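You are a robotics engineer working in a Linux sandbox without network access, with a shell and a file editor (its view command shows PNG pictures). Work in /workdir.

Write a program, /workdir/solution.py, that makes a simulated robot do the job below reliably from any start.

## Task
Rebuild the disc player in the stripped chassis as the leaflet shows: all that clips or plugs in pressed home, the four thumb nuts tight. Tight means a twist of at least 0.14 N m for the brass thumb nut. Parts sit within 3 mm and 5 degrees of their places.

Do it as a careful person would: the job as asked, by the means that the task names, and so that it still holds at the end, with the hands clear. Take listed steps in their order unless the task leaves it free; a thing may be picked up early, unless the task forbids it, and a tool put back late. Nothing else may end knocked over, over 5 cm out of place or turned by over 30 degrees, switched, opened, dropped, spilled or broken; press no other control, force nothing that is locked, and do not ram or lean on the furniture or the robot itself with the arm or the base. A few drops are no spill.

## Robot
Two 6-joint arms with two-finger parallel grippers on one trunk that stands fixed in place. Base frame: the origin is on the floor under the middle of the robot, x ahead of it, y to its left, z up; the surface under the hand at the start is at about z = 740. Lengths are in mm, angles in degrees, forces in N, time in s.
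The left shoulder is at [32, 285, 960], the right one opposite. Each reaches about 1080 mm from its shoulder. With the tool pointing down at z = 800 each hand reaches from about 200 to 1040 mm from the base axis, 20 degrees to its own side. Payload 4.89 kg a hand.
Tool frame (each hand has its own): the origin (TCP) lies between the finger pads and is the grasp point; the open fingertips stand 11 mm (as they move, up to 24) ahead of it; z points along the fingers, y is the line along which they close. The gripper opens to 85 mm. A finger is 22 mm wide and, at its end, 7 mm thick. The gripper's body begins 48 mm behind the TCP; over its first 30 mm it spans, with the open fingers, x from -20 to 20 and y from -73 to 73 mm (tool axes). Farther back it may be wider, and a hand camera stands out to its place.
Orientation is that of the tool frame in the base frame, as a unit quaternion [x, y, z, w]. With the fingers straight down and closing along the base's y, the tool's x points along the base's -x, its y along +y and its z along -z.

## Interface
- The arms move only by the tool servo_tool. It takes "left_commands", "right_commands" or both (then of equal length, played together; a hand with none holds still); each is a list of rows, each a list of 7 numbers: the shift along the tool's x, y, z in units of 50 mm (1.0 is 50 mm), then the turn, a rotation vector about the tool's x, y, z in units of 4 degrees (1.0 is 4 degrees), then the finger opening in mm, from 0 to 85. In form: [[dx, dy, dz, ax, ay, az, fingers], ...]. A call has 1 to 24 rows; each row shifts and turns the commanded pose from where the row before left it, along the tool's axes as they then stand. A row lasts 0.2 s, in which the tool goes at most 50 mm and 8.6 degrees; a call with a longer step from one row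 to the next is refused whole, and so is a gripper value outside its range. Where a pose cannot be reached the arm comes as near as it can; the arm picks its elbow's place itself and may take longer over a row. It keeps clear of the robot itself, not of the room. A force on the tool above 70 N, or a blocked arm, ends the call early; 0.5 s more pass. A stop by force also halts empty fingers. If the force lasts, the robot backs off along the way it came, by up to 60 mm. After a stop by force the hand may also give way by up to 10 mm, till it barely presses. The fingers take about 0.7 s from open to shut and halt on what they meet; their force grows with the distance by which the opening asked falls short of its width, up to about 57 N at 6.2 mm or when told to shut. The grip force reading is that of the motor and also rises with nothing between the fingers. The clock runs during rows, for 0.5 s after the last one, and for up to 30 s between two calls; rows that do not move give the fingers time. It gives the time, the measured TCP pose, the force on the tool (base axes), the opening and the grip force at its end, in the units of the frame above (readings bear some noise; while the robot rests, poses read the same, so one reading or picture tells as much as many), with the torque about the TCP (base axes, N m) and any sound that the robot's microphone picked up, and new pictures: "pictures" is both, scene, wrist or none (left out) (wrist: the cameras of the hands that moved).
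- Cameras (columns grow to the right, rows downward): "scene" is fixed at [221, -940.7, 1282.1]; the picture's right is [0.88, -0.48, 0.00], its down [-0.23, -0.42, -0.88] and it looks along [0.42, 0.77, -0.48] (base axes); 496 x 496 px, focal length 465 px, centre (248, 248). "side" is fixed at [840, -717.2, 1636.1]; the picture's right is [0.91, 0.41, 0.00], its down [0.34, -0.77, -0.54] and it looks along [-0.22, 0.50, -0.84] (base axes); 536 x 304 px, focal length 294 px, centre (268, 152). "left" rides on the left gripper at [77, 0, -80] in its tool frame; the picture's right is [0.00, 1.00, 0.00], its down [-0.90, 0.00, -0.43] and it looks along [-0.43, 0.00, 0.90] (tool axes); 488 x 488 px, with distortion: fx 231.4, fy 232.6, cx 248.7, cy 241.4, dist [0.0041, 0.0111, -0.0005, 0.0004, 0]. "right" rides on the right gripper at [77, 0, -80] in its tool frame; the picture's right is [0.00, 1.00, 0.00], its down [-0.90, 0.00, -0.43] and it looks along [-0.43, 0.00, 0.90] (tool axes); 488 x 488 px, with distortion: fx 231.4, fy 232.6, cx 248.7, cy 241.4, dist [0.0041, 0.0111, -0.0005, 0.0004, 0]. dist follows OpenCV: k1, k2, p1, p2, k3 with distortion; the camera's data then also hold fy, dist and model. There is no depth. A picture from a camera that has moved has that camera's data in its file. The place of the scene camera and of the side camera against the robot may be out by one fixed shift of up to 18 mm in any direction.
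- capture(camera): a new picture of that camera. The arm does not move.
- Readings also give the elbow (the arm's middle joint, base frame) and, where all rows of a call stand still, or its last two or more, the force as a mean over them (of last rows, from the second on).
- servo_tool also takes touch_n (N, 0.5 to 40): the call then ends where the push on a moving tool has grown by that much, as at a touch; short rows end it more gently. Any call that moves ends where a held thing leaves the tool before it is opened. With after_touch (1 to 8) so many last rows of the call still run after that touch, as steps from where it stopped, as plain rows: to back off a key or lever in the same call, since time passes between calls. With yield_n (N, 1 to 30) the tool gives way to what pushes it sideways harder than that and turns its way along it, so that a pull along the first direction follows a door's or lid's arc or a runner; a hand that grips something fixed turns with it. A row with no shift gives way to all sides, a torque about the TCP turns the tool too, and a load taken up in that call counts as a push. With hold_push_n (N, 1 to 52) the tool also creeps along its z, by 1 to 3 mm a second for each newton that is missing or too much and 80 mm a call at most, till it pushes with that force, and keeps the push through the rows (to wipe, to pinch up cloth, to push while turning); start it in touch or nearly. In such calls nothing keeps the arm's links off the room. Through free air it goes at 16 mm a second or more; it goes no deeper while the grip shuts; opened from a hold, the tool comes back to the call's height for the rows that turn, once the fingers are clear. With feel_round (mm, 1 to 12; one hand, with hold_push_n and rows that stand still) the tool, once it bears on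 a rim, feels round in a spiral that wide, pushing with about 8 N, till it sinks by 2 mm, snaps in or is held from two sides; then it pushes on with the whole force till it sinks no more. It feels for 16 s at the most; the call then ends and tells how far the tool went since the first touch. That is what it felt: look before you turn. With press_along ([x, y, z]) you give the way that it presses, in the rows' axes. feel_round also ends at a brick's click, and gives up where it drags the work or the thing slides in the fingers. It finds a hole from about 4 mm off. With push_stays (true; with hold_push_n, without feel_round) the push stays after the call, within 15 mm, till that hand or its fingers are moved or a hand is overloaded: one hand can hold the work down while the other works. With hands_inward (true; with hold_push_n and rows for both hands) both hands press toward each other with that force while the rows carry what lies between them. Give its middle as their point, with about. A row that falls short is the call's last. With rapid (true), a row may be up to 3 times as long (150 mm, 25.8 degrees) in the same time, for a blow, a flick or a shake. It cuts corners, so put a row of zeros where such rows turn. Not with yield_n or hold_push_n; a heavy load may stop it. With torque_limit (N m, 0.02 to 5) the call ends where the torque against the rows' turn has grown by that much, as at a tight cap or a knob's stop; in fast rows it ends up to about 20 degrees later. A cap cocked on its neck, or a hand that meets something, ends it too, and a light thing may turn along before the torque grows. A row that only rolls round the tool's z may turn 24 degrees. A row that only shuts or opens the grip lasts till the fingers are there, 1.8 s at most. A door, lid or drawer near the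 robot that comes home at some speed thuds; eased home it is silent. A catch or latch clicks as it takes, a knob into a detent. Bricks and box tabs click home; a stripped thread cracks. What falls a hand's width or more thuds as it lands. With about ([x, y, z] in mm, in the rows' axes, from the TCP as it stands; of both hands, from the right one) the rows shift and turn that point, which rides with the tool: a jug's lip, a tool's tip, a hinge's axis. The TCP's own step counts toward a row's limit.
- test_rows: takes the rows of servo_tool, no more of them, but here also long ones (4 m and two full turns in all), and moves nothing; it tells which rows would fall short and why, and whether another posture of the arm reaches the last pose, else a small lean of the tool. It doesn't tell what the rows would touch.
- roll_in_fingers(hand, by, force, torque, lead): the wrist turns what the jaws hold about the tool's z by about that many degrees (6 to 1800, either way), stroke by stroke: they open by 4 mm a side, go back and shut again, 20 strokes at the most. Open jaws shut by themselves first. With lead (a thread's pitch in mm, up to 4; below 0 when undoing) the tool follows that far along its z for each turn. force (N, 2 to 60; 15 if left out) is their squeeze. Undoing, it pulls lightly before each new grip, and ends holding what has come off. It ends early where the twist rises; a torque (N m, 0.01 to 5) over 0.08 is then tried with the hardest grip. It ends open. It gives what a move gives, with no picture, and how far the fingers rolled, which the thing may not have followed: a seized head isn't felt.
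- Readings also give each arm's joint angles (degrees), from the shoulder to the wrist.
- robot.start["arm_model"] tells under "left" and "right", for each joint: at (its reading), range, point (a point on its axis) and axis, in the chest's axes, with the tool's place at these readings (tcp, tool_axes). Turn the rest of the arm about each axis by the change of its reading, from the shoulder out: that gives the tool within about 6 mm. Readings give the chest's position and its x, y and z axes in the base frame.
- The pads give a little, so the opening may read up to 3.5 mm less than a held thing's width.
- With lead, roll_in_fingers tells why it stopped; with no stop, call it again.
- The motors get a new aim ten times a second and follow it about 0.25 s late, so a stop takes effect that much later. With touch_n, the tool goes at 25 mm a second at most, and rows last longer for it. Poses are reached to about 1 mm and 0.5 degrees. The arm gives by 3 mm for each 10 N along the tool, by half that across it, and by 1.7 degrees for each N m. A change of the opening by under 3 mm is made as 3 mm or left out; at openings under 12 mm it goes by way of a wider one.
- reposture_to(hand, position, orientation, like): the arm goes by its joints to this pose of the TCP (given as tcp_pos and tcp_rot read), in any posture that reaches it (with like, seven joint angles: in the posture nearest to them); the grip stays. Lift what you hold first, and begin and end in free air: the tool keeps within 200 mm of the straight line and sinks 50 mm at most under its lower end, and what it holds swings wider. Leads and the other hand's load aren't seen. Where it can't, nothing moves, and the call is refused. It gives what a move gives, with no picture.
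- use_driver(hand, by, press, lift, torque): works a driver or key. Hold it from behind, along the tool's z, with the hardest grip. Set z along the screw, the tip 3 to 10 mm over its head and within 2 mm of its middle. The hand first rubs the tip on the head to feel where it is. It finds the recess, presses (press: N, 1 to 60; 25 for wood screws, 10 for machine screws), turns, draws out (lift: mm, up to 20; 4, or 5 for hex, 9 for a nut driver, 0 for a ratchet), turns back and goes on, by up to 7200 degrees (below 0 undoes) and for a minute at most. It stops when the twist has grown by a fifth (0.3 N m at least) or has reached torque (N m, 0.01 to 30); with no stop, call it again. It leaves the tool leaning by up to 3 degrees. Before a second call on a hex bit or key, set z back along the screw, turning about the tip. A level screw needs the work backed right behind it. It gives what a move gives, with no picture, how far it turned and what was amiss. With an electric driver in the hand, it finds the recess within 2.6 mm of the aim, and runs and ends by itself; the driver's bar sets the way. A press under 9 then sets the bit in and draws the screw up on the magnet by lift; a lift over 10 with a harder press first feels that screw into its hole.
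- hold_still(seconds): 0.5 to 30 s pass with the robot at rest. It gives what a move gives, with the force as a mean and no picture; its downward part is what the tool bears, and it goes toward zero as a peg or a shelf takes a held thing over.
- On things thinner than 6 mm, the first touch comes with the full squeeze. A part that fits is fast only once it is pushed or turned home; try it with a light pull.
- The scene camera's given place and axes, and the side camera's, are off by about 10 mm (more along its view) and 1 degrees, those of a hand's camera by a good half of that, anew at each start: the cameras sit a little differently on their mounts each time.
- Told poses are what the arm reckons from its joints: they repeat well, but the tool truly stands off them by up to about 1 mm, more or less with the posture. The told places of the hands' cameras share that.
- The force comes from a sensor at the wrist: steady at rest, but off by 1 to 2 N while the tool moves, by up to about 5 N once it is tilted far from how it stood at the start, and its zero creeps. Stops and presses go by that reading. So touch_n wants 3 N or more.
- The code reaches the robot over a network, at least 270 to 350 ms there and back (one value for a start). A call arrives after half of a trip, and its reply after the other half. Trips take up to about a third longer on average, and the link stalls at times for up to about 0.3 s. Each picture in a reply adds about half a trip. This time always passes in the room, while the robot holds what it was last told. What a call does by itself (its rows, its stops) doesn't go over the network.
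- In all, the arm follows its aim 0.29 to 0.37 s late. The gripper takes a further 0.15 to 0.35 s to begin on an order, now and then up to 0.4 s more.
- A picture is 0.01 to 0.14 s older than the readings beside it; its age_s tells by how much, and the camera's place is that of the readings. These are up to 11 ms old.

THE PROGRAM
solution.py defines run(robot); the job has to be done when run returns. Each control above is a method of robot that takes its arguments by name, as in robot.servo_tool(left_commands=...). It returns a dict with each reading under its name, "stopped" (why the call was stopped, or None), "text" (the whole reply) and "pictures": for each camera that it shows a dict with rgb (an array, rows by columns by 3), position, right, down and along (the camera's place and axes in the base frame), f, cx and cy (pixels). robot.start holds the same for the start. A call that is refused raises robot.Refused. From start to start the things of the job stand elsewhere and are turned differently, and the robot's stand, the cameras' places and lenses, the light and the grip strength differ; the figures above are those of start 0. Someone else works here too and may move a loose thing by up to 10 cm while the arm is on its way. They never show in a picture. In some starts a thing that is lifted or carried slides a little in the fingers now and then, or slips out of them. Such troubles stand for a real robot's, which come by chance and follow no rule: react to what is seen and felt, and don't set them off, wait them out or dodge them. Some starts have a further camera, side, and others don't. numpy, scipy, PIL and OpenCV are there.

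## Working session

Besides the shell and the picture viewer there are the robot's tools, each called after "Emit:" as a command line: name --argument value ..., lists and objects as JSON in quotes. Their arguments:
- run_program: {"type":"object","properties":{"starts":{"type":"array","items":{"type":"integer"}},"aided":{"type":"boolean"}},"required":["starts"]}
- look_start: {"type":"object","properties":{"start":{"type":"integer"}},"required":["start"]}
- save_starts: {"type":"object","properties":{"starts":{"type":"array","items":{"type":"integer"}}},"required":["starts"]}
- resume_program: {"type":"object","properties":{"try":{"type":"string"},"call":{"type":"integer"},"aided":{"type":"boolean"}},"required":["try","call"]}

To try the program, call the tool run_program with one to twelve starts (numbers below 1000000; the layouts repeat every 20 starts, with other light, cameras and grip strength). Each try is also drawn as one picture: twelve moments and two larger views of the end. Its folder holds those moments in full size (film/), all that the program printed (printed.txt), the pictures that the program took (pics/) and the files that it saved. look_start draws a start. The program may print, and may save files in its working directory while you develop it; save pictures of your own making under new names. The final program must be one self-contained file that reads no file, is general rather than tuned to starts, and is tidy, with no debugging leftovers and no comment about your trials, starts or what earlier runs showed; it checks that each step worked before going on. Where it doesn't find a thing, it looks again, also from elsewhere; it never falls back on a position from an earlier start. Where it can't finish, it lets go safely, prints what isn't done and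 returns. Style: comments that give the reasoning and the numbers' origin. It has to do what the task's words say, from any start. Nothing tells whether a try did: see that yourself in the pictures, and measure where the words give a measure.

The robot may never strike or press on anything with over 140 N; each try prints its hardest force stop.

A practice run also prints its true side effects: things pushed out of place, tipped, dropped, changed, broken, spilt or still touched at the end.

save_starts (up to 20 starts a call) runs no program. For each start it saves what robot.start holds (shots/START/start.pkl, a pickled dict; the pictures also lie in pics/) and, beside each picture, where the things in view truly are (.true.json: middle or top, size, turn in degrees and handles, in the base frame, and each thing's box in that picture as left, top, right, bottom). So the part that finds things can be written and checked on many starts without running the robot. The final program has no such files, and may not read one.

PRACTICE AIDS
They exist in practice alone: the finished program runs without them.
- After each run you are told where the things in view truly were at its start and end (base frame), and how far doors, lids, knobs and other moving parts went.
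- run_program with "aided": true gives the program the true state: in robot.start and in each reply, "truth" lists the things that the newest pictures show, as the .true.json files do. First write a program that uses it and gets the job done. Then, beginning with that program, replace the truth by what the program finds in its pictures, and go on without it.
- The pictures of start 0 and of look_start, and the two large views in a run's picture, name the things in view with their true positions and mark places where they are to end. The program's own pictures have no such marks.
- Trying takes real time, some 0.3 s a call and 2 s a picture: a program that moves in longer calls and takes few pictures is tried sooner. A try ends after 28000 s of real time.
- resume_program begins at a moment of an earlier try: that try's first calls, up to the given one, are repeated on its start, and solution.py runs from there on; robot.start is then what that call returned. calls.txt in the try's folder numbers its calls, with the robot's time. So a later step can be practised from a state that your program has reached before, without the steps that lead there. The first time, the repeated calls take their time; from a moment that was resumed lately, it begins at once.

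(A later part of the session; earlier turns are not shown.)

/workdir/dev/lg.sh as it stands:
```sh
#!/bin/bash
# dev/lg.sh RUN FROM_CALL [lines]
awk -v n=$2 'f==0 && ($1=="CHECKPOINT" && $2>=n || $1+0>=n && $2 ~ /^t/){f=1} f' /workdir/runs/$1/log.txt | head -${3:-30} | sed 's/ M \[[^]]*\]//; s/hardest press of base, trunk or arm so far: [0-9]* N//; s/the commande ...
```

Emit:
run_program --starts '[60,61,62,63,64,65,66,67,70,72,73,78]' --aided true

```text
start 60: the program ran to its end; ended at 1724 s after 455 calls; force stops 0; side effects: none; picture: runs/033_start60/film.png
truly, at the start (base frame, mm): stripped player chassis middle [577.0, -75.0, 777.0], turned -90.0 degrees; mains switch block middle [701.0, 339.0, 762.0], turned 76.0 degrees; blue rubber damper middle [298.0, 323.0, 746.0], turned 168.0 degrees; blue rubber damper middle [760.0, 185.0, 754.0], turned -33.0 degrees; blue rubber damper middle [603.0, 374.0, 747.0], turned -180.0 degrees; black disc drive middle [516.0, 212.0, 764.0], turned -17.0 degrees; blue display board middle [794.0, -505.0, 751.0], turned -58.0 degrees; black front panel middle [734.0, -35.0, 771.0], turned -90.0 degrees; brown mains board middle [684.0, 215.0, 762.0], turned 0.0 degrees; green decoder board middle [550.0, -337.0, 762.0], turned -90.0 degrees; white ceramic fuse middle [808.0, 297.0, 743.0], turned -143.0 degrees; finned cooler middle [669.0, -324.0, 758.0], turned 25.0 degrees; tuner module middle [655.0, -438.0, 754.0], turned 167.0 degrees; brass thumb nut middle [515.0, -410.0, 754.0], turned -179.0 degrees; brass thumb nut middle [609.0, -477.0, 754.0], turned 46.0 degrees; brass thumb nut middle [685.0, -404.0, 754.0], turned 79.0 degrees
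truly, at the end (base frame, mm): stripped player chassis middle [574.0, -75.0, 777.0], turned -90.0 degrees; mains switch block middle [668.0, 62.0, 791.0], turned -90.0 degrees; blue rubber damper middle [527.0, -11.0, 769.0], turned 130.0 degrees; blue rubber damper middle [638.0, -124.0, 769.0], turned 56.0 degrees; blue rubber damper middle [526.0, -123.0, 769.0], turned 21.0 degrees; black disc drive middle [583.0, -67.0, 791.0], turned -90.0 degrees; blue display board middle [499.0, -191.0, 781.0], turned -90.0 degrees; black front panel middle [483.0, -75.0, 786.0], turned -90.0 degrees; brown mains board middle [583.0, 63.0, 785.0], turned -90.0 degrees; green decoder board middle [589.0, -203.0, 785.0], turned -90.0 degrees; white ceramic fuse middle [543.0, 63.0, 782.0], turned -90.0 degrees; finned cooler middle [548.0, -201.0, 786.0], turned 90.0 degrees; tuner module middle [596.0, -234.0, 790.0], turned -90.0 degrees; brass thumb nut middle [639.0, -12.0, 788.0], turned -148.0 degrees; brass thumb nut middle [527.0, -11.0, 788.0], turned 80.0 degrees; brass thumb nut middle [526.0, -123.0, 788.0], turned 70.0 degrees
left 0 []

start 61: the program ran to its end; ended at 1716 s after 427 calls; force stops 0; side effects: none; picture: runs/033_start61/film.png
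truly, at the start (base frame, mm): stripped player chassis middle [577.0, -75.0, 777.0], turned -90.0 degrees; mains switch block middle [632.0, 361.0, 762.0], turned -71.0 degrees; blue rubber damper middle [452.0, 259.0, 746.0], turned -50.0 degrees; blue rubber damper middle [398.0, 132.0, 746.0], turned -67.0 degrees; blue rubber damper middle [666.0, 304.0, 754.0], turned 152.0 degrees; blue rubber damper middle [767.0, 148.0, 754.0], turned 8.0 degrees; black disc drive middle [547.0, 210.0, 764.0], turned -90.0 degrees; blue display board middle [779.0, -505.0, 753.0], turned 41.0 degrees; black front panel middle [734.0, -35.0, 771.0], turned -90.0 degrees; brown mains board middle [684.0, 215.0, 762.0], turned 0.0 degrees; green decoder board middle [488.0, -325.0, 762.0], turned -98.0 degrees; white ceramic fuse middle [800.0, 209.0, 743.0], turned -44.0 degrees; finned cooler middle [618.0, -325.0, 758.0], turned -149.0 degrees; tuner module middle [612.0, -389.0, 754.0], turned -110.0 degrees; brass thumb nut middle [667.0, -418.0, 754.0], turned 92.0 degrees; brass thumb nut middle [642.0, -467.0, 754.0], turned -116.0 degrees
truly, at the end (base frame, mm): stripped player chassis middle [580.0, -73.0, 777.0], turned -89.0 degrees; mains switch block middle [671.0, 65.0, 791.0], turned -89.0 degrees; blue rubber damper middle [533.0, -122.0, 769.0], turned -140.0 degrees; blue rubber damper middle [644.0, -9.0, 769.0], turned 155.0 degrees; blue rubber damper middle [532.0, -10.0, 769.0], turned -20.0 degrees; black disc drive middle [589.0, -65.0, 791.0], turned -89.0 degrees; blue display board middle [507.0, -191.0, 781.0], turned -89.0 degrees; black front panel middle [489.0, -75.0, 786.0], turned -90.0 degrees; brown mains board middle [587.0,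 65.0, 785.0], turned -89.0 degrees; green decoder board middle [597.0, -201.0, 785.0], turned -89.0 degrees; white ceramic fuse middle [547.0, 64.0, 782.0], turned 91.0 degrees; finned cooler middle [556.0, -200.0, 786.0], turned -89.0 degrees; tuner module middle [605.0, -232.0, 790.0], turned -89.0 degrees; brass thumb nut middle [532.0, -10.0, 788.0], turned 146.0 degrees; brass thumb nut middle [645.0, -121.0, 788.0], turned -87.0 degrees; brass thumb nut middle [644.0, -9.0, 788.0], turned -159.0 degrees
left 0 []

start 62: the program ran to its end; ended at 1888 s after 473 calls; force stops 0; side effects: none; picture: runs/033_start62/film.png
truly, at the start (base frame, mm): stripped player chassis middle [577.0, -25.0, 777.0], turned -90.0 degrees; mains switch block middle [662.0, 371.0, 762.0], turned 135.0 degrees; blue rubber damper middle [368.0, 222.0, 746.0], turned -154.0 degrees; blue rubber damper middle [420.0, 217.0, 746.0], turned -82.0 degrees; blue rubber damper middle [718.0, 353.0, 754.0], turned 6.0 degrees; blue rubber damper middle [743.0, 318.0, 754.0], turned -123.0 degrees; black disc drive middle [547.0, 260.0, 764.0], turned -90.0 degrees; blue display board middle [757.0, -456.0, 753.0], turned 54.0 degrees; black front panel middle [734.0, 15.0, 771.0], turned -90.0 degrees; brown mains board middle [684.0, 265.0, 762.0], turned 0.0 degrees; green decoder board middle [492.0, -270.0, 762.0], turned 85.0 degrees; white ceramic fuse middle [726.0, 407.0, 751.0], turned 62.0 degrees; finned cooler middle [672.0, -294.0, 758.0], turned 11.0 degrees; tuner module middle [673.0, -386.0, 754.0], turned 85.0 degrees; brass thumb nut middle [598.0, -360.0, 754.0], turned -17.0 degrees; brass thumb nut middle [415.0, -423.0, 746.0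], turned -17.0 degrees
truly, at the end (base frame, mm): stripped player chassis middle [574.0, -25.0, 777.0], turned -90.0 degrees; mains switch block middle [667.0, 113.0, 791.0], turned -90.0 degrees; black disc drive middle [582.0, -16.0, 791.0], turned -90.0 degrees; blue display board middle [500.0, -141.0, 781.0], turned -90.0 degrees; black front panel middle [484.0, -26.0, 786.0], turned -90.0 degrees; brown mains board middle [582.0, 113.0, 785.0], turned -90.0 degrees; green decoder board middle [590.0, -153.0, 785.0], turned -90.0 degrees; white ceramic fuse middle [542.0, 113.0, 782.0], turned 90.0 degrees; finned cooler middle [549.0, -151.0, 786.0], turned 90.0 degrees; tuner module middle [598.0, -184.0, 790.0], turned -90.0 degrees; brass thumb nut middle [639.0, -73.0, 788.0], turned 18.0 degrees; brass thumb nut middle [526.0, 39.0, 788.0], turned 27.0 degrees; brass thumb nut middle [527.0, -73.0, 788.0], turned -118.0 degrees; brass thumb nut middle [638.0, 39.0, 788.0], turned -179.0 degrees; grey clamp bridge middle [582.0, -16.0, 806.0], turned -90.0 degrees; blue cloth middle [563.0, -586.0, 761.0], its own corners [[693.0, -634.0, 741.0], [647.0, -559.0, 741.0], [499.0, -523.0, 741.0], [432.0, -666.0, 762.0]], 28% lying open
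left 0 []

start 63: the program ran to its end; ended at 1721 s after 439 calls; force stops 0; side effects: none; picture: runs/033_start63/film.png
truly, at the start (base frame, mm): stripped player chassis middle [627.0, -25.0, 777.0], turned -90.0 degrees; mains switch block middle [848.0, 428.0, 754.0], turned -69.0 degrees; blue rubber damper middle [606.0, 384.0, 754.0], turned -70.0 degrees; blue rubber damper middle [468.0, 241.0, 746.0], turned -103.0 degrees; blue rubber damper middle [676.0, 429.0, 747.0], turned 50.0 degrees; blue rubber damper middle [783.0, 373.0, 754.0], turned 33.0 degrees; black disc drive middle [597.0, 260.0, 764.0], turned -90.0 degrees; blue display board middle [804.0, -407.0, 753.0], turned -17.0 degrees; black front panel middle [784.0, 15.0, 771.0], turned -90.0 degrees; brown mains board middle [734.0, 265.0, 762.0], turned 0.0 degrees; green decoder board middle [600.0, -287.0, 762.0], turned -90.0 degrees; white ceramic fuse middle [802.0, 318.0, 751.0], turned -2.0 degrees; finned cooler middle [709.0, -287.0, 758.0], turned 93.0 degrees; tuner module middle [718.0, -365.0, 754.0], turned -45.0 degrees; brass thumb nut middle [588.0, -412.0, 754.0], turned 66.0 degrees; brass thumb nut middle [537.0, -462.0, 754.0], turned 78.0 degrees
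truly, at the end (base frame, mm): stripped player chassis middle [625.0, -25.0, 777.0], turned -90.0 degrees; mains switch block middle [719.0, 113.0, 791.0], turned -90.0 degrees; blue rubber damper middle [577.0, 39.0, 769.0], turned -115.0 degrees; blue rubber damper middle [689.0, 38.0, 769.0], turned -104.0 degrees; blue rubber damper middle [577.0, -73.0, 769.0], turned 157.0 degrees; blue rubber damper middle [688.0, -73.0, 769.0], turned 31.0 degrees; black disc drive middle [634.0, -17.0, 791.0], turned -90.0 degrees; blue display board middle [550.0, -141.0, 781.0], turned -90.0 degrees; black front panel middle [535.0, -23.0, 786.0], turned -90.0 degrees; brown mains board middle [634.0, 113.0, 785.0], turned -91.0 degrees; green decoder board middle [639.0, -153.0, 785.0], turned -90.0 degrees; white ceramic fuse middle [594.0, 114.0, 782.0], turned -91.0 degrees; finned cooler middle [598.0, -151.0, 786.0], turned 90.0 degrees; tuner module middle [647.0, -184.0, 790.0], turned -90.0 degrees; brass thumb nut middle [689.0, 39.0, 788.0], turned 95.0 degrees; brass thumb nut middle [577.0, 40.0, 788.0], turned 113.0 degrees
left 0 []

start 64: the program ran to its end; ended at 972 s after 380 calls; force stops 0; side effects: none; picture: runs/033_start64/film.png
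truly, at the start (base frame, mm): stripped player chassis middle [627.0, -75.0, 777.0], turned -90.0 degrees; mains switch block middle [817.0, 376.0, 758.0], turned -179.0 degrees; blue rubber damper middle [437.0, 115.0, 746.0], turned 61.0 degrees; blue rubber damper middle [522.0, 374.0, 747.0], turned 180.0 degrees; blue rubber damper middle [668.0, 354.0, 754.0], turned -12.0 degrees; blue rubber damper middle [730.0, 374.0, 749.0], turned 19.0 degrees; black disc drive middle [597.0, 210.0, 764.0], turned -90.0 degrees; blue display board middle [701.0, -489.0, 753.0], turned 131.0 degrees; black front panel middle [784.0, -35.0, 771.0], turned -90.0 degrees; brown mains board middle [734.0, 215.0, 762.0], turned 0.0 degrees; green decoder board middle [600.0, -337.0, 762.0], turned -90.0 degrees; white ceramic fuse middle [735.0, 325.0, 751.0], turned -82.0 degrees; finned cooler middle [714.0, -313.0, 758.0], turned -90.0 degrees; tuner module middle [748.0, -404.0, 754.0], turned 95.0 degrees; brass thumb nut middle [550.0, -425.0, 754.0], turned -90.0 degrees; brass thumb nut middle [466.0, -499.0, 746.0], turned -83.0 degrees
truly, at the end (base frame, mm): stripped player chassis middle [627.0, -75.0, 777.0], turned -90.0 degrees; mains switch block middle [719.0, 64.0, 791.0], turned -90.0 degrees; blue rubber damper middle [691.0, -123.0, 769.0], turned 91.0 degrees; blue rubber damper middle [750.0, 287.0, 755.0], turned 90.0 degrees; blue rubber damper middle [691.0, -11.0, 769.0], turned -14.0 degrees; blue rubber damper middle [730.0, 374.0, 749.0], turned 18.0 degrees; black disc drive middle [597.0, 210.0, 764.0], turned -90.0 degrees; blue display board middle [701.0, -489.0, 753.0], turned 131.0 degrees; black front panel middle [784.0, -35.0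, 771.0], turned -90.0 degrees; brown mains board middle [635.0, 63.0, 785.0], turned -90.0 degrees; green decoder board middle [642.0, -203.0, 785.0], turned -90.0 degrees; white ceramic fuse middle [595.0, 63.0, 782.0], turned -90.0 degrees; finned cooler middle [601.0, -201.0, 786.0], turned -90.0 degrees; tuner module middle [650.0, -234.0, 790.0], turned -90.0 degrees; brass thumb nut middle [550.0, -425.0, 754.0], turned -90.0 degrees; brass thumb nut middle [466.0, -499.0, 746.0], turned -83.0 degrees
left 10 ['damper']

start 65: the program ran to its end; ended at 1826 s after 460 calls; force stops 0; side effects: none; picture: runs/033_start65/film.png
truly, at the start (base frame, mm): stripped player chassis middle [677.0, -25.0, 777.0], turned -90.0 degrees; mains switch block middle [811.0, 396.0, 762.0], turned 12.0 degrees; blue rubber damper middle [510.0, 154.0, 746.0], turned 10.0 degrees; blue rubber damper middle [443.0, 153.0, 746.0], turned 120.0 degrees; blue rubber damper middle [724.0, 414.0, 754.0], turned -33.0 degrees; blue rubber damper middle [876.0, 207.0, 754.0], turned 105.0 degrees; black disc drive middle [647.0, 260.0, 764.0], turned -90.0 degrees; blue display board middle [875.0, -456.0, 753.0], turned -143.0 degrees; black front panel middle [834.0, 15.0, 771.0], turned -90.0 degrees; brown mains board middle [784.0, 265.0, 762.0], turned 0.0 degrees; green decoder board middle [650.0, -287.0, 762.0], turned -90.0 degrees; white ceramic fuse middle [848.0, 310.0, 751.0], turned -4.0 degrees; finned cooler middle [764.0, -263.0, 758.0], turned -90.0 degrees; tuner module middle [570.0, -383.0, 754.0], turned 162.0 degrees; brass thumb nut middle [772.0, -387.0, 754.0], turned -68.0 degrees; brass thumb nut middle [706.0, -459.0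, 754.0], turned 120.0 degrees
truly, at the end (base frame, mm): stripped player chassis middle [666.0, -18.0, 777.0], turned -86.0 degrees; mains switch block middle [749.0, 125.0, 791.0], turned -86.0 degrees; blue rubber damper middle [725.0, 50.0, 769.0], turned 23.0 degrees; blue rubber damper middle [732.0, -62.0, 769.0], turned 134.0 degrees; black disc drive middle [672.0, -9.0, 791.0], turned -86.0 degrees; blue display board middle [598.0, -139.0, 781.0], turned -86.0 degrees; black front panel middle [575.0, -24.0, 786.0], turned -86.0 degrees; brown mains board middle [665.0, 120.0, 785.0], turned -87.0 degrees; green decoder board middle [688.0, -145.0, 785.0], turned -86.0 degrees; white ceramic fuse middle [625.0, 118.0, 782.0], turned 93.0 degrees; finned cooler middle [647.0, -145.0, 786.0], turned -87.0 degrees; tuner module middle [698.0, -175.0, 790.0], turned -86.0 degrees; brass thumb nut middle [621.0, -69.0, 788.0], turned 161.0 degrees; brass thumb nut middle [725.0, 50.0, 788.0], turned 151.0 degrees; brass thumb nut middle [614.0, 43.0, 788.0], turned -23.0 degrees; brass thumb nut middle [732.0, -62.0, 788.0], turned 5.0 degrees
left 0 []

start 66: the program ran to its end; ended at 1997 s after 537 calls; force stops 0; side effects: none; picture: runs/033_start66/film.png
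truly, at the start (base frame, mm): stripped player chassis middle [627.0, -25.0, 777.0], turned -90.0 degrees; mains switch block middle [819.0, 373.0, 762.0], turned -135.0 degrees; blue rubber damper middle [516.0, 427.0, 747.0], turned 0.0 degrees; blue rubber damper middle [384.0, 412.0, 746.0], turned -35.0 degrees; blue rubber damper middle [717.0, 381.0, 754.0], turned 79.0 degrees; blue rubber damper middle [842.0, 300.0, 747.0], turned 90.0 degrees; black disc drive middle [578.0, 250.0, 764.0], turned 170.0 degrees; blue display board middle [776.0, -397.0, 766.0], turned -90.0 degrees; black front panel middle [784.0, 15.0, 771.0], turned -90.0 degrees; brown mains board middle [734.0, 265.0, 762.0], turned 0.0 degrees; green decoder board middle [600.0, -287.0, 762.0], turned -90.0 degrees; white ceramic fuse middle [842.0, 227.0, 743.0], turned -114.0 degrees; finned cooler middle [679.0, -375.0, 758.0], turned 173.0 degrees; tuner module middle [706.0, -315.0, 755.0], turned 63.0 degrees; brass thumb nut middle [552.0, -402.0, 754.0], turned 82.0 degrees; brass thumb nut middle [473.0, -440.0, 746.0], turned -145.0 degrees
truly, at the end (base frame, mm): stripped player chassis middle [623.0, -26.0, 777.0], turned -90.0 degrees; mains switch block middle [715.0, 112.0, 791.0], turned -90.0 degrees; black disc drive middle [631.0, -18.0, 791.0], turned -90.0 degrees; blue display board middle [549.0, -142.0, 781.0], turned -90.0 degrees; black front panel middle [531.0, -26.0, 786.0], turned -90.0 degrees; brown mains board middle [630.0, 112.0, 785.0], turned -90.0 degrees; green decoder board middle [638.0, -154.0, 785.0], turned -90.0 degrees; white ceramic fuse middle [590.0, 112.0, 782.0], turned 90.0 degrees; finned cooler middle [597.0, -152.0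, 786.0], turned -90.0 degrees; tuner module middle [646.0, -185.0, 790.0], turned -90.0 degrees; brass thumb nut middle [686.0, 38.0, 788.0], turned 118.0 degrees; brass thumb nut middle [574.0, 38.0, 788.0], turned -116.0 degrees; brass thumb nut middle [575.0, -74.0, 788.0], turned -64.0 degrees; brass thumb nut middle [687.0, -74.0, 788.0], turned -70.0 degrees; grey clamp bridge middle [631.0, -18.0, 806.0], turned -90.0 degrees; blue cloth middle [613.0, -586.0, 761.0], its own corners [[743.0, -634.0, 741.0], [697.0, -559.0, 741.0], [549.0, -523.0, 741.0], [482.0, -666.0, 762.0]], 28% lying open
left 0 []

start 67: the program ran to its end; ended at 1878 s after 505 calls; force stops 0; side effects: none; picture: runs/033_start67/film.png
truly, at the start (base frame, mm): stripped player chassis middle [577.0, -75.0, 777.0], turned -90.0 degrees; mains switch block middle [793.0, 343.0, 759.0], turned 72.0 degrees; blue rubber damper middle [410.0, 127.0, 746.0], turned 109.0 degrees; blue rubber damper middle [426.0, 351.0, 746.0], turned -144.0 degrees; blue rubber damper middle [706.0, 305.0, 754.0], turned -2.0 degrees; blue rubber damper middle [732.0, 360.0, 754.0], turned -58.0 degrees; black disc drive middle [547.0, 210.0, 764.0], turned -90.0 degrees; blue display board middle [777.0, -487.0, 753.0], turned -102.0 degrees; black front panel middle [734.0, -35.0, 771.0], turned -90.0 degrees; brown mains board middle [684.0, 215.0, 762.0], turned 0.0 degrees; green decoder board middle [550.0, -337.0, 762.0], turned -90.0 degrees; white ceramic fuse middle [794.0, 177.0, 743.0], turned -118.0 degrees; finned cooler middle [664.0, -313.0, 758.0], turned -90.0 degrees; tuner module middle [646.0, -423.0, 754.0], turned 179.0 degrees; brass thumb nut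 middle [494.0, -459.0, 754.0], turned 161.0 degrees; brass thumb nut middle [453.0, -512.0, 748.0], turned 115.0 degrees
truly, at the end (base frame, mm): stripped player chassis middle [570.0, -78.0, 777.0], turned -88.0 degrees; mains switch block middle [657.0, 64.0, 791.0], turned -88.0 degrees; black disc drive middle [577.0, -69.0, 791.0], turned -88.0 degrees; blue display board middle [500.0, -196.0, 781.0], turned -88.0 degrees; black front panel middle [479.0, -82.0, 786.0], turned -88.0 degrees; brown mains board middle [573.0, 61.0, 785.0], turned -88.0 degrees; green decoder board middle [590.0, -205.0, 785.0], turned -88.0 degrees; finned cooler middle [549.0, -204.0, 786.0], turned -88.0 degrees; tuner module middle [599.0, -235.0, 790.0], turned -88.0 degrees; brass thumb nut middle [520.0, -15.0, 788.0], turned -148.0 degrees; brass thumb nut middle [524.0, -127.0, 788.0], turned 86.0 degrees; brass thumb nut middle [632.0, -11.0, 788.0], turned -33.0 degrees; brass thumb nut middle [636.0, -123.0, 788.0], turned -54.0 degrees; grey clamp bridge middle [577.0, -69.0, 806.0], turned 92.0 degrees; blue cloth middle [563.0, -636.0, 761.0], its own corners [[693.0, -684.0, 741.0], [648.0, -609.0, 741.0], [499.0, -573.0, 741.0], [432.0, -716.0, 762.0]], 28% lying open; pale blue work mat middle [622.0, -75.0, 754.0], turned -90.0 degrees
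left 0 []

start 70: the program ran to its end; ended at 387 s after 125 calls; force stops 0; side effects: none; picture: runs/033_start70/film.png
truly, at the start (base frame, mm): stripped player chassis middle [727.0, -75.0, 777.0], turned -90.0 degrees; mains switch block middle [840.0, 347.0, 762.0], turned 78.0 degrees; blue rubber damper middle [604.0, 134.0, 746.0], turned -65.0 degrees; blue rubber damper middle [502.0, 119.0, 746.0], turned -77.0 degrees; blue rubber damper middle [913.0, 161.0, 754.0], turned -34.0 degrees; blue rubber damper middle [900.0, 373.0, 747.0], turned 2.0 degrees; black disc drive middle [697.0, 210.0, 764.0], turned -90.0 degrees; blue display board middle [874.0, -296.0, 753.0], turned -84.0 degrees; black front panel middle [884.0, -35.0, 771.0], turned -90.0 degrees; brown mains board middle [834.0, 215.0, 762.0], turned 0.0 degrees; green decoder board middle [700.0, -337.0, 762.0], turned -90.0 degrees; white ceramic fuse middle [897.0, 290.0, 751.0], turned -2.0 degrees; finned cooler middle [814.0, -313.0, 758.0], turned -90.0 degrees; tuner module middle [759.0, -405.0, 754.0], turned 165.0 degrees; brass thumb nut middle [786.0, -442.0, 754.0], turned 105.0 degrees; brass thumb nut middle [604.0, -506.0, 748.0], turned -124.0 degrees
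truly, at the end (base frame, mm): stripped player chassis middle [724.0, -75.0, 777.0], turned -89.0 degrees; mains switch block middle [815.0, 64.0, 791.0], turned -88.0 degrees; blue rubber damper middle [604.0, 134.0, 746.0], turned -65.0 degrees; blue rubber damper middle [502.0, 119.0, 746.0], turned -77.0 degrees; black disc drive middle [697.0, 210.0, 764.0], turned -90.0 degrees; blue display board middle [874.0, -296.0, 753.0], turned -84.0 degrees; black front panel middle [884.0, -35.0, 771.0], turned -90.0 degrees; brown mains board middle [730.0, 63.0, 785.0], turned -89.0 degrees; green decoder board middle [741.0, -203.0, 785.0], turned -89.0 degrees; finned cooler middle [814.0, -313.0, 758.0], turned -90.0 degrees; tuner module middle [759.0, -405.0, 754.0], turned 166.0 degrees; brass thumb nut middle [786.0, -442.0, 754.0], turned 105.0 degrees; brass thumb nut middle [604.0, -506.0, 748.0], turned -124.0 degrees; brass thumb nut middle [820.0, -438.0, 754.0], turned -174.0 degrees; brass thumb nut middle [725.0, -497.0, 754.0], turned -72.0 degrees; grey clamp bridge middle [942.0, -411.0, 752.0], turned 84.0 degrees
left 15 ['fuse']

start 72: the program ran to its end; ended at 1648 s after 437 calls; force stops 0; side effects: none; picture: runs/033_start72/film.png
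truly, at the start (base frame, mm): stripped player chassis middle [577.0, 25.0, 777.0], turned -90.0 degrees; mains switch block middle [776.0, 392.0, 762.0], turned -93.0 degrees; blue rubber damper middle [372.0, 262.0, 746.0], turned 10.0 degrees; blue rubber damper middle [426.0, 309.0, 746.0], turned -38.0 degrees; blue rubber damper middle [639.0, 475.0, 746.0], turned -11.0 degrees; blue rubber damper middle [690.0, 420.0, 754.0], turned 8.0 degrees; black disc drive middle [547.0, 310.0, 764.0], turned -90.0 degrees; blue display board middle [790.0, -377.0, 752.0], turned -116.0 degrees; black front panel middle [734.0, 65.0, 771.0], turned -90.0 degrees; brown mains board middle [684.0, 315.0, 762.0], turned 0.0 degrees; green decoder board middle [519.0, -221.0, 762.0], turned 90.0 degrees; white ceramic fuse middle [757.0, 315.0, 759.0], turned -90.0 degrees; finned cooler middle [491.0, -304.0, 758.0], turned 25.0 degrees; tuner module middle [659.0, -322.0, 754.0], turned -4.0 degrees; brass thumb nut middle [611.0, -196.0, 754.0], turned -95.0 degrees; brass thumb nut middle [424.0, -397.0, 746.0], turned 117.0 degrees
truly, at the end (base frame, mm): stripped player chassis middle [575.0, 25.0, 777.0], turned -90.0 degrees; mains switch block middle [667.0, 163.0, 791.0], turned -90.0 degrees; blue rubber damper middle [640.0, -23.0, 769.0], turned 12.0 degrees; black disc drive middle [583.0, 33.0, 791.0], turned -90.0 degrees; blue display board middle [502.0, -91.0, 781.0], turned -90.0 degrees; black front panel middle [485.0, 24.0, 786.0], turned -90.0 degrees; brown mains board middle [582.0, 163.0, 785.0], turned -89.0 degrees; green decoder board middle [591.0, -103.0, 785.0], turned -89.0 degrees; white ceramic fuse middle [542.0, 162.0, 782.0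], turned -89.0 degrees; finned cooler middle [550.0, -101.0, 786.0], turned 91.0 degrees; tuner module middle [599.0, -134.0, 790.0], turned -89.0 degrees; brass thumb nut middle [528.0, -23.0, 788.0], turned 154.0 degrees; brass thumb nut middle [527.0, 89.0, 788.0], turned 149.0 degrees; brass thumb nut middle [639.0, 89.0, 788.0], turned -12.0 degrees; brass thumb nut middle [640.0, -23.0, 788.0], turned -112.0 degrees; grey clamp bridge middle [583.0, 33.0, 806.0], turned -90.0 degrees
left 0 []

start 73: the program ran to its end; ended at 1777 s after 443 calls; force stops 0; side effects: none; picture: runs/033_start73/film.png
truly, at the start (base frame, mm): stripped player chassis middle [727.0, 25.0, 777.0], turned -90.0 degrees; mains switch block middle [836.0, 441.0, 762.0], turned 167.0 degrees; blue rubber damper middle [602.0, 276.0, 746.0], turned -172.0 degrees; blue rubber damper middle [580.0, 386.0, 746.0], turned -150.0 degrees; blue rubber damper middle [914.0, 384.0, 754.0], turned -75.0 degrees; blue rubber damper middle [892.0, 461.0, 754.0], turned 126.0 degrees; black disc drive middle [697.0, 310.0, 764.0], turned -90.0 degrees; blue display board middle [910.0, -419.0, 752.0], turned 86.0 degrees; black front panel middle [884.0, 65.0, 771.0], turned -90.0 degrees; brown mains board middle [834.0, 315.0, 762.0], turned 0.0 degrees; green decoder board middle [700.0, -237.0, 762.0], turned -90.0 degrees; white ceramic fuse middle [768.0, 458.0, 751.0], turned 127.0 degrees; finned cooler middle [825.0, -204.0, 758.0], turned 116.0 degrees; tuner module middle [817.0, -287.0, 766.0], turned -90.0 degrees; brass thumb nut middle [653.0, -308.0, 754.0], turned -18.0 degrees; brass thumb nut middle [562.0, -415.0, 746.0], turned 31.0 degrees
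truly, at the end (base frame, mm): stripped player chassis middle [715.0, 26.0, 777.0], turned -92.0 degrees; mains switch block middle [812.0, 160.0, 791.0], turned -92.0 degrees; black disc drive middle [723.0, 34.0, 791.0], turned -92.0 degrees; blue display board middle [636.0, -87.0, 781.0], turned -92.0 degrees; black front panel middle [624.0, 30.0, 786.0], turned -92.0 degrees; brown mains board middle [728.0, 164.0, 785.0], turned -92.0 degrees; green decoder board middle [725.0, -102.0, 785.0], turned -92.0 degrees; white ceramic fuse middle [688.0, 165.0, 782.0], turned 88.0 degrees; finned cooler middle [684.0, -99.0, 786.0], turned 88.0 degrees; tuner module middle [731.0, -133.0, 790.0], turned -92.0 degrees; brass thumb nut middle [781.0, 88.0, 788.0], turned -3.0 degrees; brass thumb nut middle [669.0, 92.0, 788.0], turned 60.0 degrees; brass thumb nut middle [777.0, -24.0, 788.0], turned 79.0 degrees; brass thumb nut middle [665.0, -20.0, 788.0], turned -99.0 degrees; grey clamp bridge middle [723.0, 34.0, 806.0], turned -92.0 degrees; blue cloth middle [713.0, -536.0, 761.0], its own corners [[843.0, -584.0, 741.0], [798.0, -509.0, 741.0], [649.0, -473.0, 741.0], [582.0, -616.0, 762.0]], 28% lying open
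left 0 []

start 78: the program ran to its end; ended at 1635 s after 397 calls; force stops 2, the hardest at 97 N; side effects: none; picture: runs/033_start78/film.png
truly, at the start (base frame, mm): stripped player chassis middle [627.0, -25.0, 777.0], turned -90.0 degrees; mains switch block middle [846.0, 358.0, 759.0], turned -48.0 degrees; blue rubber damper middle [449.0, 173.0, 746.0], turned 16.0 degrees; blue rubber damper middle [458.0, 368.0, 746.0], turned 30.0 degrees; blue rubber damper middle [636.0, 406.0, 754.0], turned 125.0 degrees; blue rubber damper middle [693.0, 424.0, 749.0], turned 173.0 degrees; black disc drive middle [597.0, 260.0, 764.0], turned -90.0 degrees; blue display board middle [816.0, -419.0, 753.0], turned 125.0 degrees; black front panel middle [784.0, 15.0, 771.0], turned -90.0 degrees; brown mains board middle [734.0, 265.0, 762.0], turned 0.0 degrees; green decoder board middle [547.0, -276.0, 762.0], turned 83.0 degrees; white ceramic fuse middle [680.0, 401.0, 751.0], turned 177.0 degrees; finned cooler middle [708.0, -390.0, 758.0], turned -150.0 degrees; tuner module middle [642.0, -373.0, 754.0], turned -146.0 degrees; brass thumb nut middle [558.0, -402.0, 754.0], turned -127.0 degrees; brass thumb nut middle [661.0, -477.0, 749.0], turned -175.0 degrees
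truly, at the end (base frame, mm): stripped player chassis middle [626.0, -25.0, 777.0], turned -90.0 degrees; mains switch block middle [718.0, 113.0, 791.0], turned -90.0 degrees; blue rubber damper middle [578.0, 39.0, 769.0], turned -14.0 degrees; blue rubber damper middle [690.0, -73.0, 769.0], turned 112.0 degrees; blue rubber damper middle [578.0, -73.0, 769.0], turned 70.0 degrees; black disc drive middle [634.0, -17.0, 791.0], turned -90.0 degrees; blue display board middle [816.0, -419.0, 753.0], turned 125.0 degrees; black front panel middle [784.0, 15.0, 771.0], turned -90.0 degrees; brown mains board middle [634.0, 113.0, 785.0], turned -90.0 degrees; green decoder board middle [641.0, -153.0, 785.0], turned -90.0 degrees; white ceramic fuse middle [594.0, 113.0, 782.0], turned 90.0 degrees; finned cooler middle [600.0, -151.0, 786.0], turned -90.0 degrees; tuner module middle [649.0, -184.0, 790.0], turned -90.0 degrees; brass thumb nut middle [690.0, -73.0, 788.0], turned -95.0 degrees; brass thumb nut middle [578.0, -73.0, 788.0], turned 59.0 degrees; brass thumb nut middle [690.0, 39.0, 788.0], turned -129.0 degrees
left 4 ['thumb nut']
```

```bash
cd /workdir; cp -r src data/src_v3; python dev/sm.py $(ls runs | grep ^033)
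```

```text
033_start60 real 2756 cpu 75 | 4tune@126:r1h>r0s 9damp@231:l8m>l7m>l0s 16disp@395:r2m>[it slipped out of the finger]>r1s RESULT []
033_start61 real 2843 cpu 85 | 3fuse@91:l5m>l0s 4tune@127:r1h>r0s 13thum@306:r0s>[it slipped out of the finger]>r0s 14thum@337:r3m>r0s RESULT []
033_start62 real 3034 cpu 84 | 4tune@121:r1h>r0s>[it slipped out of the finger]>r3h>nosink>r0s>[it is not where it was]>r1h>r0s RESULT []
033_start63 real 2755 cpu 81 | 2swit@69:l0s>[it is not where it was]>l0s 4tune@120:r1h>r0s 9damp@233:l14m>l7m>l0s RESULT []
033_start64 real 1269 cpu 150 | 2swit@73:l3m>l0s 4tune@126:r1h>r0s 8damp@221:l8m>l5m>l5m>l5m>l5m>l5m>l5m>l5m>l5m>l5m>l5m>l5m>l5m>l5m RESULT ['damper', 'damper', 'drive', 'th
033_start65 real 3081 cpu 79 | 3fuse@88:l0s>nosink>nosink>nosink>[it does not go in]>l0s 4tune@167:r1h>r0s 16disp@407:r2m>r1s RESULT []
033_start66 real 3290 cpu 97 | 2swit@71:l0s>[the fingers met something]>l0s 3fuse@97:l7m>[the fingers met something]>l1-0.7m>[the fingers met something]>l6-0.7m>l0s 4tune@154:r4m>r1h>r0s 8damp@258:l8m>l7m>l0s 9damp@302:l8m>l7m>l0s 17fron@489:l0s>nosink RESULT []
033_start67 real 3171 cpu 89 | 1main@51:l1s>[it is not where it was]>l0s 2swit@86:NONE>l0s>replan>l0s 3fuse@116:l7m>l0s 4tune@158:r1h>r0s 16disp@410:r2m>r1s 17fron@441:l0s>nosink>nosink RESULT []
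033_start70 real 587 cpu 72 | 3fuse@92:l0s>[it slipped out of the finger]>NONE>NONE>NONE RESULT ['fuse', 'tuner', 'cooler', 'damp
033_start72 real 2669 cpu 75 | 4tune@132:r1h>r0s 16disp@382:r2m>r1s RESULT []
033_start73 real 3170 cpu 68 | 5cool@133:r3m>r0s 17fron@373:l0s>nosink>nosink RESULT []
033_start78 real 2591 cpu 79 | 4tune@111:r1h>r0s 9damp@224:l7m>l0s 13thum@310:r0s><thud>>[it slipped out of the finger]>r0s 14thum@344:r3m>r0s RESULT ['thumb nut', 'clamp bridge', 'di
```

```bash
cd /workdir && W=300 dev/lg.sh 033_start70 92 45; echo ------; W=420 dev/lg.sh 033_start65 88 62 | tail -52
```

```text
CHECKPOINT 92 step 3 fuse real 498 cpu 52
PLAN fuse 2.4 left open 44 grip 0 -> seat from [170.8,364.6,2.0] z[-0.0,0.0,1.0]
  93 t285 l 24r j85  @ [151.3,323.7,102.4] F [0.2,0.1,-0.2] o 84.8 0.0 
    fit#30 FUSE 2 v d [0.5,-0.77,-0.19] [-0.0,-0.7,0.4] w 0.46
    fit#31 FUSE 2 v d [0.07,0.0,-0.04] [-0.0,-0.9,-0.2] w 0.46
    fit#32 FUSE 2 v d [-0.25,-0.26,-0.08] [0.0,0.0,0.6] w 0.43
   seen True [171.1,363.5,2.7] z[0.0,0.0,1.0] truth-belief [-0.7,0.9,-0.4]
  96 t292 l 3r j44  @ [171.2,363.7,50.8] F [0.4,0.3,0.0] o 44.8 0.1 
  97 t294 l 5r j44 {'touch_n': 6} @ [170.9,363.5,25.2] F [0.2,0.0,0.1] o 44.8 0.0 
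  99 t298 l 3r j0  @ [170.9,363.3,26.4] F [0.4,-0.1,0.3] o 32.0 42.5 
  100 t300 l 4r j0 {'touch_n': 25} @ [171.9,363.1,46.7] F [0.2,0.2,-0.7] o 32.0 43.5 
  101 t305 l 24r j0  @ [-6.2,156.3,107.8] F [0.4,0.1,-0.5] o 0.0 29.6 r21 the held thing left the tool; the commanded pose is now the measured one
fuse: it slipped out of the fingers
  102 t307 l 6r j0 {'touch_n': 20} @ [-5.9,156.5,137.5] F [0.7,0.1,-0.6] o 0.0 30.0 
  103 t309 l 3r j85  @ [-17.1,97.2,94.8] F [0.0,0.4,-0.2] o 85.2 0.0 
   look_round ['[-9.4,202.3,1.6] z[0.0,-0.0,1.0]']
PLAN fuse None
   DRAG None
   look_again []
PLAN fuse None
   DRAG None
   look_again []
PLAN fuse None
   DRAG None
GAVE UP Traceback (most recent call last):
  File "<string>", line 50, in run
  File "/workdir/src/j_job.py", line 118, in work
    self.carry_out(step)
    ~~~~~~~~~~~~~~^^^^^^
  File "<string>", line 28, in co
  File "/workdir/src/j_job.py", line 102, in carry_out
    self.make_way(step, heights)
    ~~~~~~~~~~~~~^^^^^^^^^^^^^^^
  File "/workdir/src/j_job.py", line 90, in make_way
    raise Stuck("it was not found, or cannot be taken as it lies")
<run_path>.Stuck: it was not found, or cannot be taken as it lies

CHECKPOINT 124 end real 587 cpu 72
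RESULT ['fuse', 'tuner', 'cooler', 'damper', 'damper', 'damper', 'damper', 'drive', 'thumb nut', 'thumb nut', 'thumb nut', 'thumb nut', 'clamp bridge', 'display', 'front panel']
------
  94 t263 l 5r j0 {'touch_n': 25} @ [170.6,334.4,46.7] F [1.2,0.4,1.1] o 31.9 43.6 
  96 t271 l 7r j0 {'touch_n': 12} @ [-30.7,136.4,78.7] F [1.3,-0.3,1.5] o 31.9 43.8 
    fit#33 FUSE 1 v d [0.21,-0.04,0.12] [-0.0,-0.1,0.1] w 0.19
    fit#34 FUSE 1 v d [0.05,-0.08,1.92] [0.0,-0.6,-0.2] w 0.41
    fit#35 FUSE 1 v d [1.57,0.01,-0.21] [0.0,-1.0,-0.4] w 0.43
    fit#36 CHASSIS 1 v d [-0.33,0.05,-0.06] [0.0,0.0,-0.1] w 0.52
    fit#37 MAINS 1 v d [0.18,0.01,-0.11] [0.0,0.0,-0.1] w 0.41
  97 t273 l 3r j0 {'touch_n': 6} @ [-30.0,137.5,65.2] F [1.2,-0.2,1.3] o 31.9 43.7 
     off seat hover [-0.2,0.3,9.8] [0.0,0.3,0.3]
  102 t280 l 5r j0 {'touch_n': 5} @ [-31.8,138.0,60.8] F [0.2,-0.5,0.6] o 31.9 43.5 r4 TOUCH
  103 t281 l 4r j0 {'hold_push_n': 20} @ [-31.6,137.9,60.1] F [-4.8,2.5,20.2] o 31.9 44.2 
  104 t298 l 4r j0 {'hold_push_n': 20, 'feel_round': 3} @ [-39.9,139.1,60.6] F [3.5,-1.1,3.9] o 31.9 43.7 the left tool went since the first touch: [-8.4, 1.2, 0.6]
  105 t300 l 3r j0 {'touch_n': 5} @ [-39.8,139.0,60.6] F [2.2,-0.1,2.6] o 31.9 43.8 r3 TOUCH
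  106 t302 l 4r j0 {'hold_push_n': 20} @ [-39.6,139.1,60.2] F [-1.0,0.7,18.8] o 31.9 44.0 
  107 t308 l 4r j0 {'hold_push_n': 20, 'feel_round': 3} @ [-40.0,137.7,60.2] F [0.3,-0.9,2.2] o 31.9 43.6 the left tool went since the first touch: [-0.5, -1.2, -0.2] | r4 it sank and bears again, or is held from two sides; the commanded pose is now the measured one
  108 t309 l 3r j0 {'touch_n': 5} @ [-40.0,137.7,60.3] F [0.9,-0.2,1.1] o 31.9 44.0 r3 TOUCH
     off seat sunk False [-8.7,-0.2,5.5] [1.8,-3.4,2.1]
  110 t312 l 3r j0 {'touch_n': 12} @ [-31.3,137.7,75.2] F [1.0,-0.1,0.8] o 31.9 44.2 
    fit#38 FUSE 1 v d [-0.0,-0.07,-0.01] [0.0,-0.0,-0.2] w 0.45
    fit#39 FUSE 1 v d [0.02,-0.06,-0.08] [0.0,-0.3,-0.2] w 0.45
    fit#40 FUSE 1 v d [1.0,-0.02,-1.44] [0.0,-0.6,-0.4] w 0.45
    fit#41 CHASSIS 1 v d [-1.95,1.17,-0.18] [0.0,0.0,0.2] w 0.15
    fit#42 CHASSIS 1 v d [-3.48,1.96,-0.03] [0.0,0.0,1.4] w 0.46
    fit#43 MAINS 1 v d [0.19,-0.05,-0.12] [0.0,0.0,-0.0] w 0.41
  111 t314 l 3r j0 {'touch_n': 6} @ [-38.1,138.7,63.9] F [1.4,0.3,1.1] o 31.9 44.0 
     off seat hover [-0.2,-0.3,10.0] [0.0,0.1,-0.1]
  115 t320 l 5r j0 {'touch_n': 5} @ [-38.9,138.7,60.4] F [1.1,1.3,1.4] o 31.9 44.0 r4 TOUCH
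  116 t321 l 4r j0 {'hold_push_n': 20} @ [-38.8,138.9,59.9] F [-3.6,3.4,18.6] o 31.9 43.6 
  117 t338 l 4r j0 {'hold_push_n': 20, 'feel_round': 3} @ [-42.8,139.6,60.3] F [7.9,4.7,9.3] o 31.9 43.6 the left tool went since the first touch: [-4.2, 0.6, 0.3]
  118 t340 l 3r j0 {'touch_n': 5} @ [-42.8,139.7,60.2] F [1.5,0.8,2.0] o 31.9 44.3 r3 TOUCH
  119 t342 l 4r j0 {'hold_push_n': 20} @ [-42.8,139.7,60.0] F [-3.8,2.7,21.5] o 31.9 43.9 
  120 t359 l 4r j0 {'hold_push_n': 20, 'feel_round': 3} @ [-47.1,142.7,60.9] F [2.4,2.0,8.9] o 31.9 44.1 the left tool went since the first touch: [-4.4, 2.8, 0.9]
  121 t360 l 3r j0 {'touch_n': 5} @ [-47.2,142.7,61.0] F [1.0,0.5,1.4] o 31.9 44.1 r3 TOUCH
     off seat sunk False [-9.2,3.6,6.4] [-2.2,-3.6,4.8]
  124 t366 l 7r j0 {'touch_n': 12} @ [-37.9,139.5,76.1] F [1.1,0.6,1.1] o 31.9 43.9 
    fit#44 FUSE 1 v d [0.04,-0.05,0.03] [0.0,-0.0,-0.3] w 0.46
    fit#45 FUSE 1 v d [0.01,-0.05,0.14] [0.0,-0.3,-0.3] w 0.46
    fit#46 FUSE 1 v d [0.27,-0.04,-0.21] [0.0,-0.6,-0.6] w 0.47
    fit#47 CHASSIS 1 v d [-2.27,-0.45,-0.26] [-0.0,-0.0,0.3] w 0.17
    fit#48 CHASSIS 1 v d [-3.75,0.08,0.08] [0.0,0.0,1.4] w 0.45
    fit#49 MAINS 1 v d [-0.04,-0.01,-0.03] [0.0,0.0,-0.0] w 0.41
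  125 t368 l 3r j0 {'touch_n': 6} @ [-45.4,138.5,64.6] F [1.2,0.5,1.0] o 31.9 43.9 
     off seat hover [-0.3,0.1,10.0] [-0.2,0.1,-0.0]
  126 t370 l 5r j0 {'touch_n': 5} @ [-46.2,138.5,60.5] F [0.7,-0.1,1.6] o 31.9 44.4 r5 TOUCH
  127 t372 l 4r j0 {'hold_push_n': 20} @ [-45.7,138.8,59.9] F [-5.2,0.6,18.1] o 31.9 43.6 
  128 t389 l 4r j0 {'hold_push_n': 20, 'feel_round': 3} @ [-49.8,140.4,60.4] F [-5.0,4.4,8.6] o 31.9 43.7 the left tool went since the first touch: [-4.3, 1.7, 0.5]
  129 t390 l 3r j0 {'touch_n': 5} @ [-49.7,140.3,60.2] F [-1.8,1.8,1.3] o 31.9 43.3 r3 TOUCH
  130 t392 l 4r j0 {'hold_push_n': 20} @ [-49.7,140.2,60.0] F [-6.0,6.4,18.9] o 31.9 44.0 
  131 t409 l 4r j0 {'hold_push_n': 20, 'feel_round': 3} @ [-51.6,142.0,61.0] F [1.1,-1.5,8.9] o 31.9 43.8 the left tool went since the first touch: [-1.5, 2.0, 0.9]
  132 t410 l 3r j0 {'touch_n': 5} @ [-51.5,142.1,61.2] F [1.1,-0.8,1.5] o 31.9 44.0 r3 TOUCH
     off seat sunk False [-6.4,3.7,6.6] [-0.9,-1.1,5.0]
fuse: it does not go in
```

```bash
cd /workdir && W=330 dev/lg.sh 033_start78 344 110 | grep -v "^  File\|^    [a-z]*[.(=]" | tail -62
```

```text
  355 t1377 r 11r j0 {'touch_n': 12} @ [-10.9,-389.9,55.9] F [2.0,-0.6,-0.1] o 18.3 49.2 
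    fit#171 NUT 1 v d [-0.0,-0.01,-0.01] [-0.0,0.0,0.0] w 0.24
    fit#172 NUT 1 v d [-0.24,-0.01,-0.41] [0.1,5.6,-0.1] w 0.43
    fit#173 NUT 1 v d [-0.62,-0.02,-0.37] [0.1,6.0,-0.1] w 0.44
  356 t1379 r 4r j0 {'touch_n': 6} @ [-11.7,-390.1,37.1] F [2.1,-1.1,0.3] o 18.3 50.1 
  357 t1381 r 9r j0 {'touch_n': 4} @ [-11.7,-389.8,24.3] F [2.3,-0.7,0.7] o 18.3 49.9 r9 TOUCH
  358 t1383 r 2r j24  @ [-11.7,-389.8,24.2] F [2.4,-0.3,0.3] o 23.2 0.1 
PLAN thumb nut 1.0 right open 31.2 grip 0 -> seat from [5.0,-390.0,6.4] z[0.0,0.0,1.0]
  360 t1390 r 19r j85  @ [62.3,-405.9,84.1] F [0.3,0.1,-0.6] o 84.9 0.0 
    fit#174 NUT 2 v d [1.51,-0.09,-2.01] [-0.1,-0.5,0.0] w 0.59
    fit#175 NUT 2 v d [0.15,-0.05,-0.43] [-0.0,0.2,-0.0] w 0.60
    fit#176 NUT 2 v d [1.56,-0.12,1.09] [-0.3,-0.9,-0.0] w 0.55
    fit#177 NUT 2 v d [-0.04,0.02,0.14] [0.0,-0.1,0.0] w 0.55
    fit#178 NUT 2 v d [-0.71,0.24,-0.1] [-0.0,-0.0,-0.0] w 0.46
   seen True [6.7,-390.1,3.9] z[-0.0,0.0,1.0] truth-belief [0.2,-0.1,2.6]
  362 t1394 r 3r j31  @ [5.9,-390.0,51.9] F [0.7,0.4,-0.8] o 31.6 0.1 
  363 t1396 r 5r j31 {'touch_n': 6} @ [6.7,-390.4,26.8] F [1.3,0.3,-0.1] o 31.6 0.0 
  364 t1398 r 3r j0  @ [6.6,-390.4,26.9] F [1.5,-0.1,-0.2] o 18.9 49.9 
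  365 t1400 r 4r j0 {'touch_n': 25} @ [6.3,-390.6,46.4] F [0.9,0.2,-1.2] o 18.9 50.1 
  367 t1408 r 6r j0 {'touch_n': 12} @ [-49.9,-48.4,86.2] F [0.5,0.5,-1.3] o 18.9 49.6 
    fit#179 NUT 1 v d [-0.07,0.03,-0.06] [0.0,0.0,0.0] w 0.33
    fit#180 NUT 1 v d [-0.22,0.12,0.12] [2.0,3.5,-0.0] w 0.33
    fit#181 NUT 1 v d [-0.19,0.08,0.01] [2.3,4.0,-0.0] w 0.34
    fit#182 CHASSIS 1 v d [-0.37,-0.16,-0.16] [0.0,-0.0,0.0] w 0.49
  368 t1410 r 3r j0 {'touch_n': 6} @ [-50.0,-49.3,74.5] F [0.4,0.4,0.1] o 18.9 50.1 
     off seat hover [-0.4,-0.2,12.1] [-0.1,0.1,0.0]
  373 t1417 r 6r j0 {'touch_n': 5} @ [-48.7,-48.4,65.2] F [0.7,-0.1,-0.2] o 18.9 49.5 r6 TOUCH
     off seat sunk True [-0.2,0.3,2.0] [-0.1,0.1,0.0]
  374 t1449 r roll_in_fingers {'by': 450, 'torque': 0.2, 'lead': 0.8} @ [-49.4,-48.1,65.8] F [0.1,0.5,-0.4] o 28.8 0.0 fingers rolled: 450.0 | strokes: 4
  375 t1450 r 1r j29 {'touch_n': 5} @ [-48.1,-48.6,66.7] F [0.2,0.1,-0.9] o 28.8 0.1 
  376 t1511 r roll_in_fingers {'by': 900, 'torque': 0.2, 'lead': 0.008} @ [-49.9,-48.1,65.5] F [0.7,0.1,-0.4] o 28.5 0.1 fingers rolled: 900.0 | strokes: 6
  377 t1512 r 2r j28 {'touch_n': 5} @ [-48.4,-48.7,67.0] F [0.1,0.2,-0.5] o 28.5 0.1 
  378 t1574 r roll_in_fingers {'by': 900, 'torque': 0.2, 'lead': 0.008} @ [-50.0,-48.5,65.6] F [0.2,0.7,0.3] o 28.5 0.0 fingers rolled: 730.0 | strokes: 5
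  379 t1576 r 2r j28 {'touch_n': 5} @ [-48.3,-48.1,66.7] F [-0.1,-0.2,-1.2] o 28.5 0.1 
  380 t1603 r roll_in_fingers {'by': 900, 'torque': 0.2, 'lead': 0.008} @ [-49.0,-47.9,72.2] F [0.8,-0.1,-0.8] o 0.0 40.0 fingers rolled: 82.0 | strokes: 2 | stopped: the grip shut on nothing
  381 t1604 r 2r j28  @ [-49.0,-47.9,72.2] F [0.6,-0.1,-1.1] o 27.9 0.0 
  382 t1606 r 3r j28 {'touch_n': 5} @ [-48.5,-49.0,67.4] F [0.5,-0.1,-0.5] o 27.9 0.0 
  383 t1608 r roll_in_fingers {'by': 900, 'torque': 0.2, 'lead': 0.008} @ [-48.2,-48.7,72.9] F [-0.3,0.0,-1.1] o 0.0 39.8 fingers rolled: 0.0 | strokes: 0 | stopped: the grip shut on nothing
  384 t1610 r 2r j28  @ [-47.9,-48.8,73.3] F [-0.2,-0.1,-0.9] o 27.9 0.0 
  385 t1612 r 3r j28 {'touch_n': 5} @ [-48.1,-49.5,67.3] F [-0.2,0.2,-0.7] o 27.9 0.0 
  387 t1615 r roll_in_fingers {'by': 900, 'torque': 0.2, 'lead': 0.008} @ [-48.5,-49.2,71.6] F [-0.2,0.6,-1.0] o 0.0 39.6 stopped: the force on the tool passed its limit at 97 N (the readings are from after the stop); the commanded pose is now the measured one | fingers rolled: 0.0 | strokes: 0
  388 t1617 r 2r j28  @ [-48.7,-49.1,72.1] F [-0.1,0.5,-0.9] o 27.9 0.1 
  389 t1619 r 3r j28 {'touch_n': 5} @ [-48.8,-49.5,67.9] F [0.0,0.1,0.0] o 27.9 0.0 
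  391 t1622 r roll_in_fingers {'by': 900, 'torque': 0.2, 'lead': 0.008} @ [-49.0,-49.4,71.5] F [-0.3,-0.1,-1.2] o 0.0 40.2 stopped: the force on the tool passed its limit at 78 N (the readings are from after the stop); the commanded pose is now the measured one | fingers rolled: 0.0 | strokes: 0
  392 t1624 r 2r j28  @ [-49.1,-49.5,71.9] F [0.4,0.3,-0.8] o 27.9 0.0 
  393 t1626 r 3r j28 {'touch_n': 5} @ [-48.6,-48.5,68.2] F [0.6,-0.3,-0.3] o 27.9 0.1 
  395 t1630 r roll_in_fingers {'by': 900, 'torque': 0.2, 'lead': 0.008} @ [-48.5,-49.3,72.0] F [-0.6,0.6,-0.9] o 0.0 40.2 fingers rolled: 0.0 | strokes: 0 | stopped: the grip shut on nothing
  396 t1631 r 3r j0  @ [-49.3,-48.6,102.8] F [0.5,0.0,-1.4] o 0.0 40.3 
    fit#183 CHASSIS 1 v d [-0.32,0.12,0.37] [-0.0,-0.0,-0.1] w 0.52
    fit#184 NUT 1 v d [-0.32,0.32,-2.72] [-0.5,-0.8,0.0] w 0.58
    fit#185 NUT 1 v d [-0.53,0.63,-4.87] [-0.6,-0.9,-0.0] w 0.56
    fit#186 NUT 1 v d [-0.26,0.02,-0.31] [0.9,0.2,-0.0] w 0.35
   seated -2.7 truth-belief [-0.1,0.2,-0.2]
GAVE UP Traceback (most recent call last):
    ~~~~~~~~~~~~~~^^^^^^
    ~~~~~~~~~~~~~~^^^^^^^^^^^^
    ~~~~~~~~~~~^^^^^^^^^^^^
    raise Stuck("it did not come tight on its seat")
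<run_path>.Stuck: it did not come tight on its seat

CHECKPOINT 396 end real 2591 cpu 79
RESULT ['thumb nut', 'clamp bridge', 'display', 'front panel']
```

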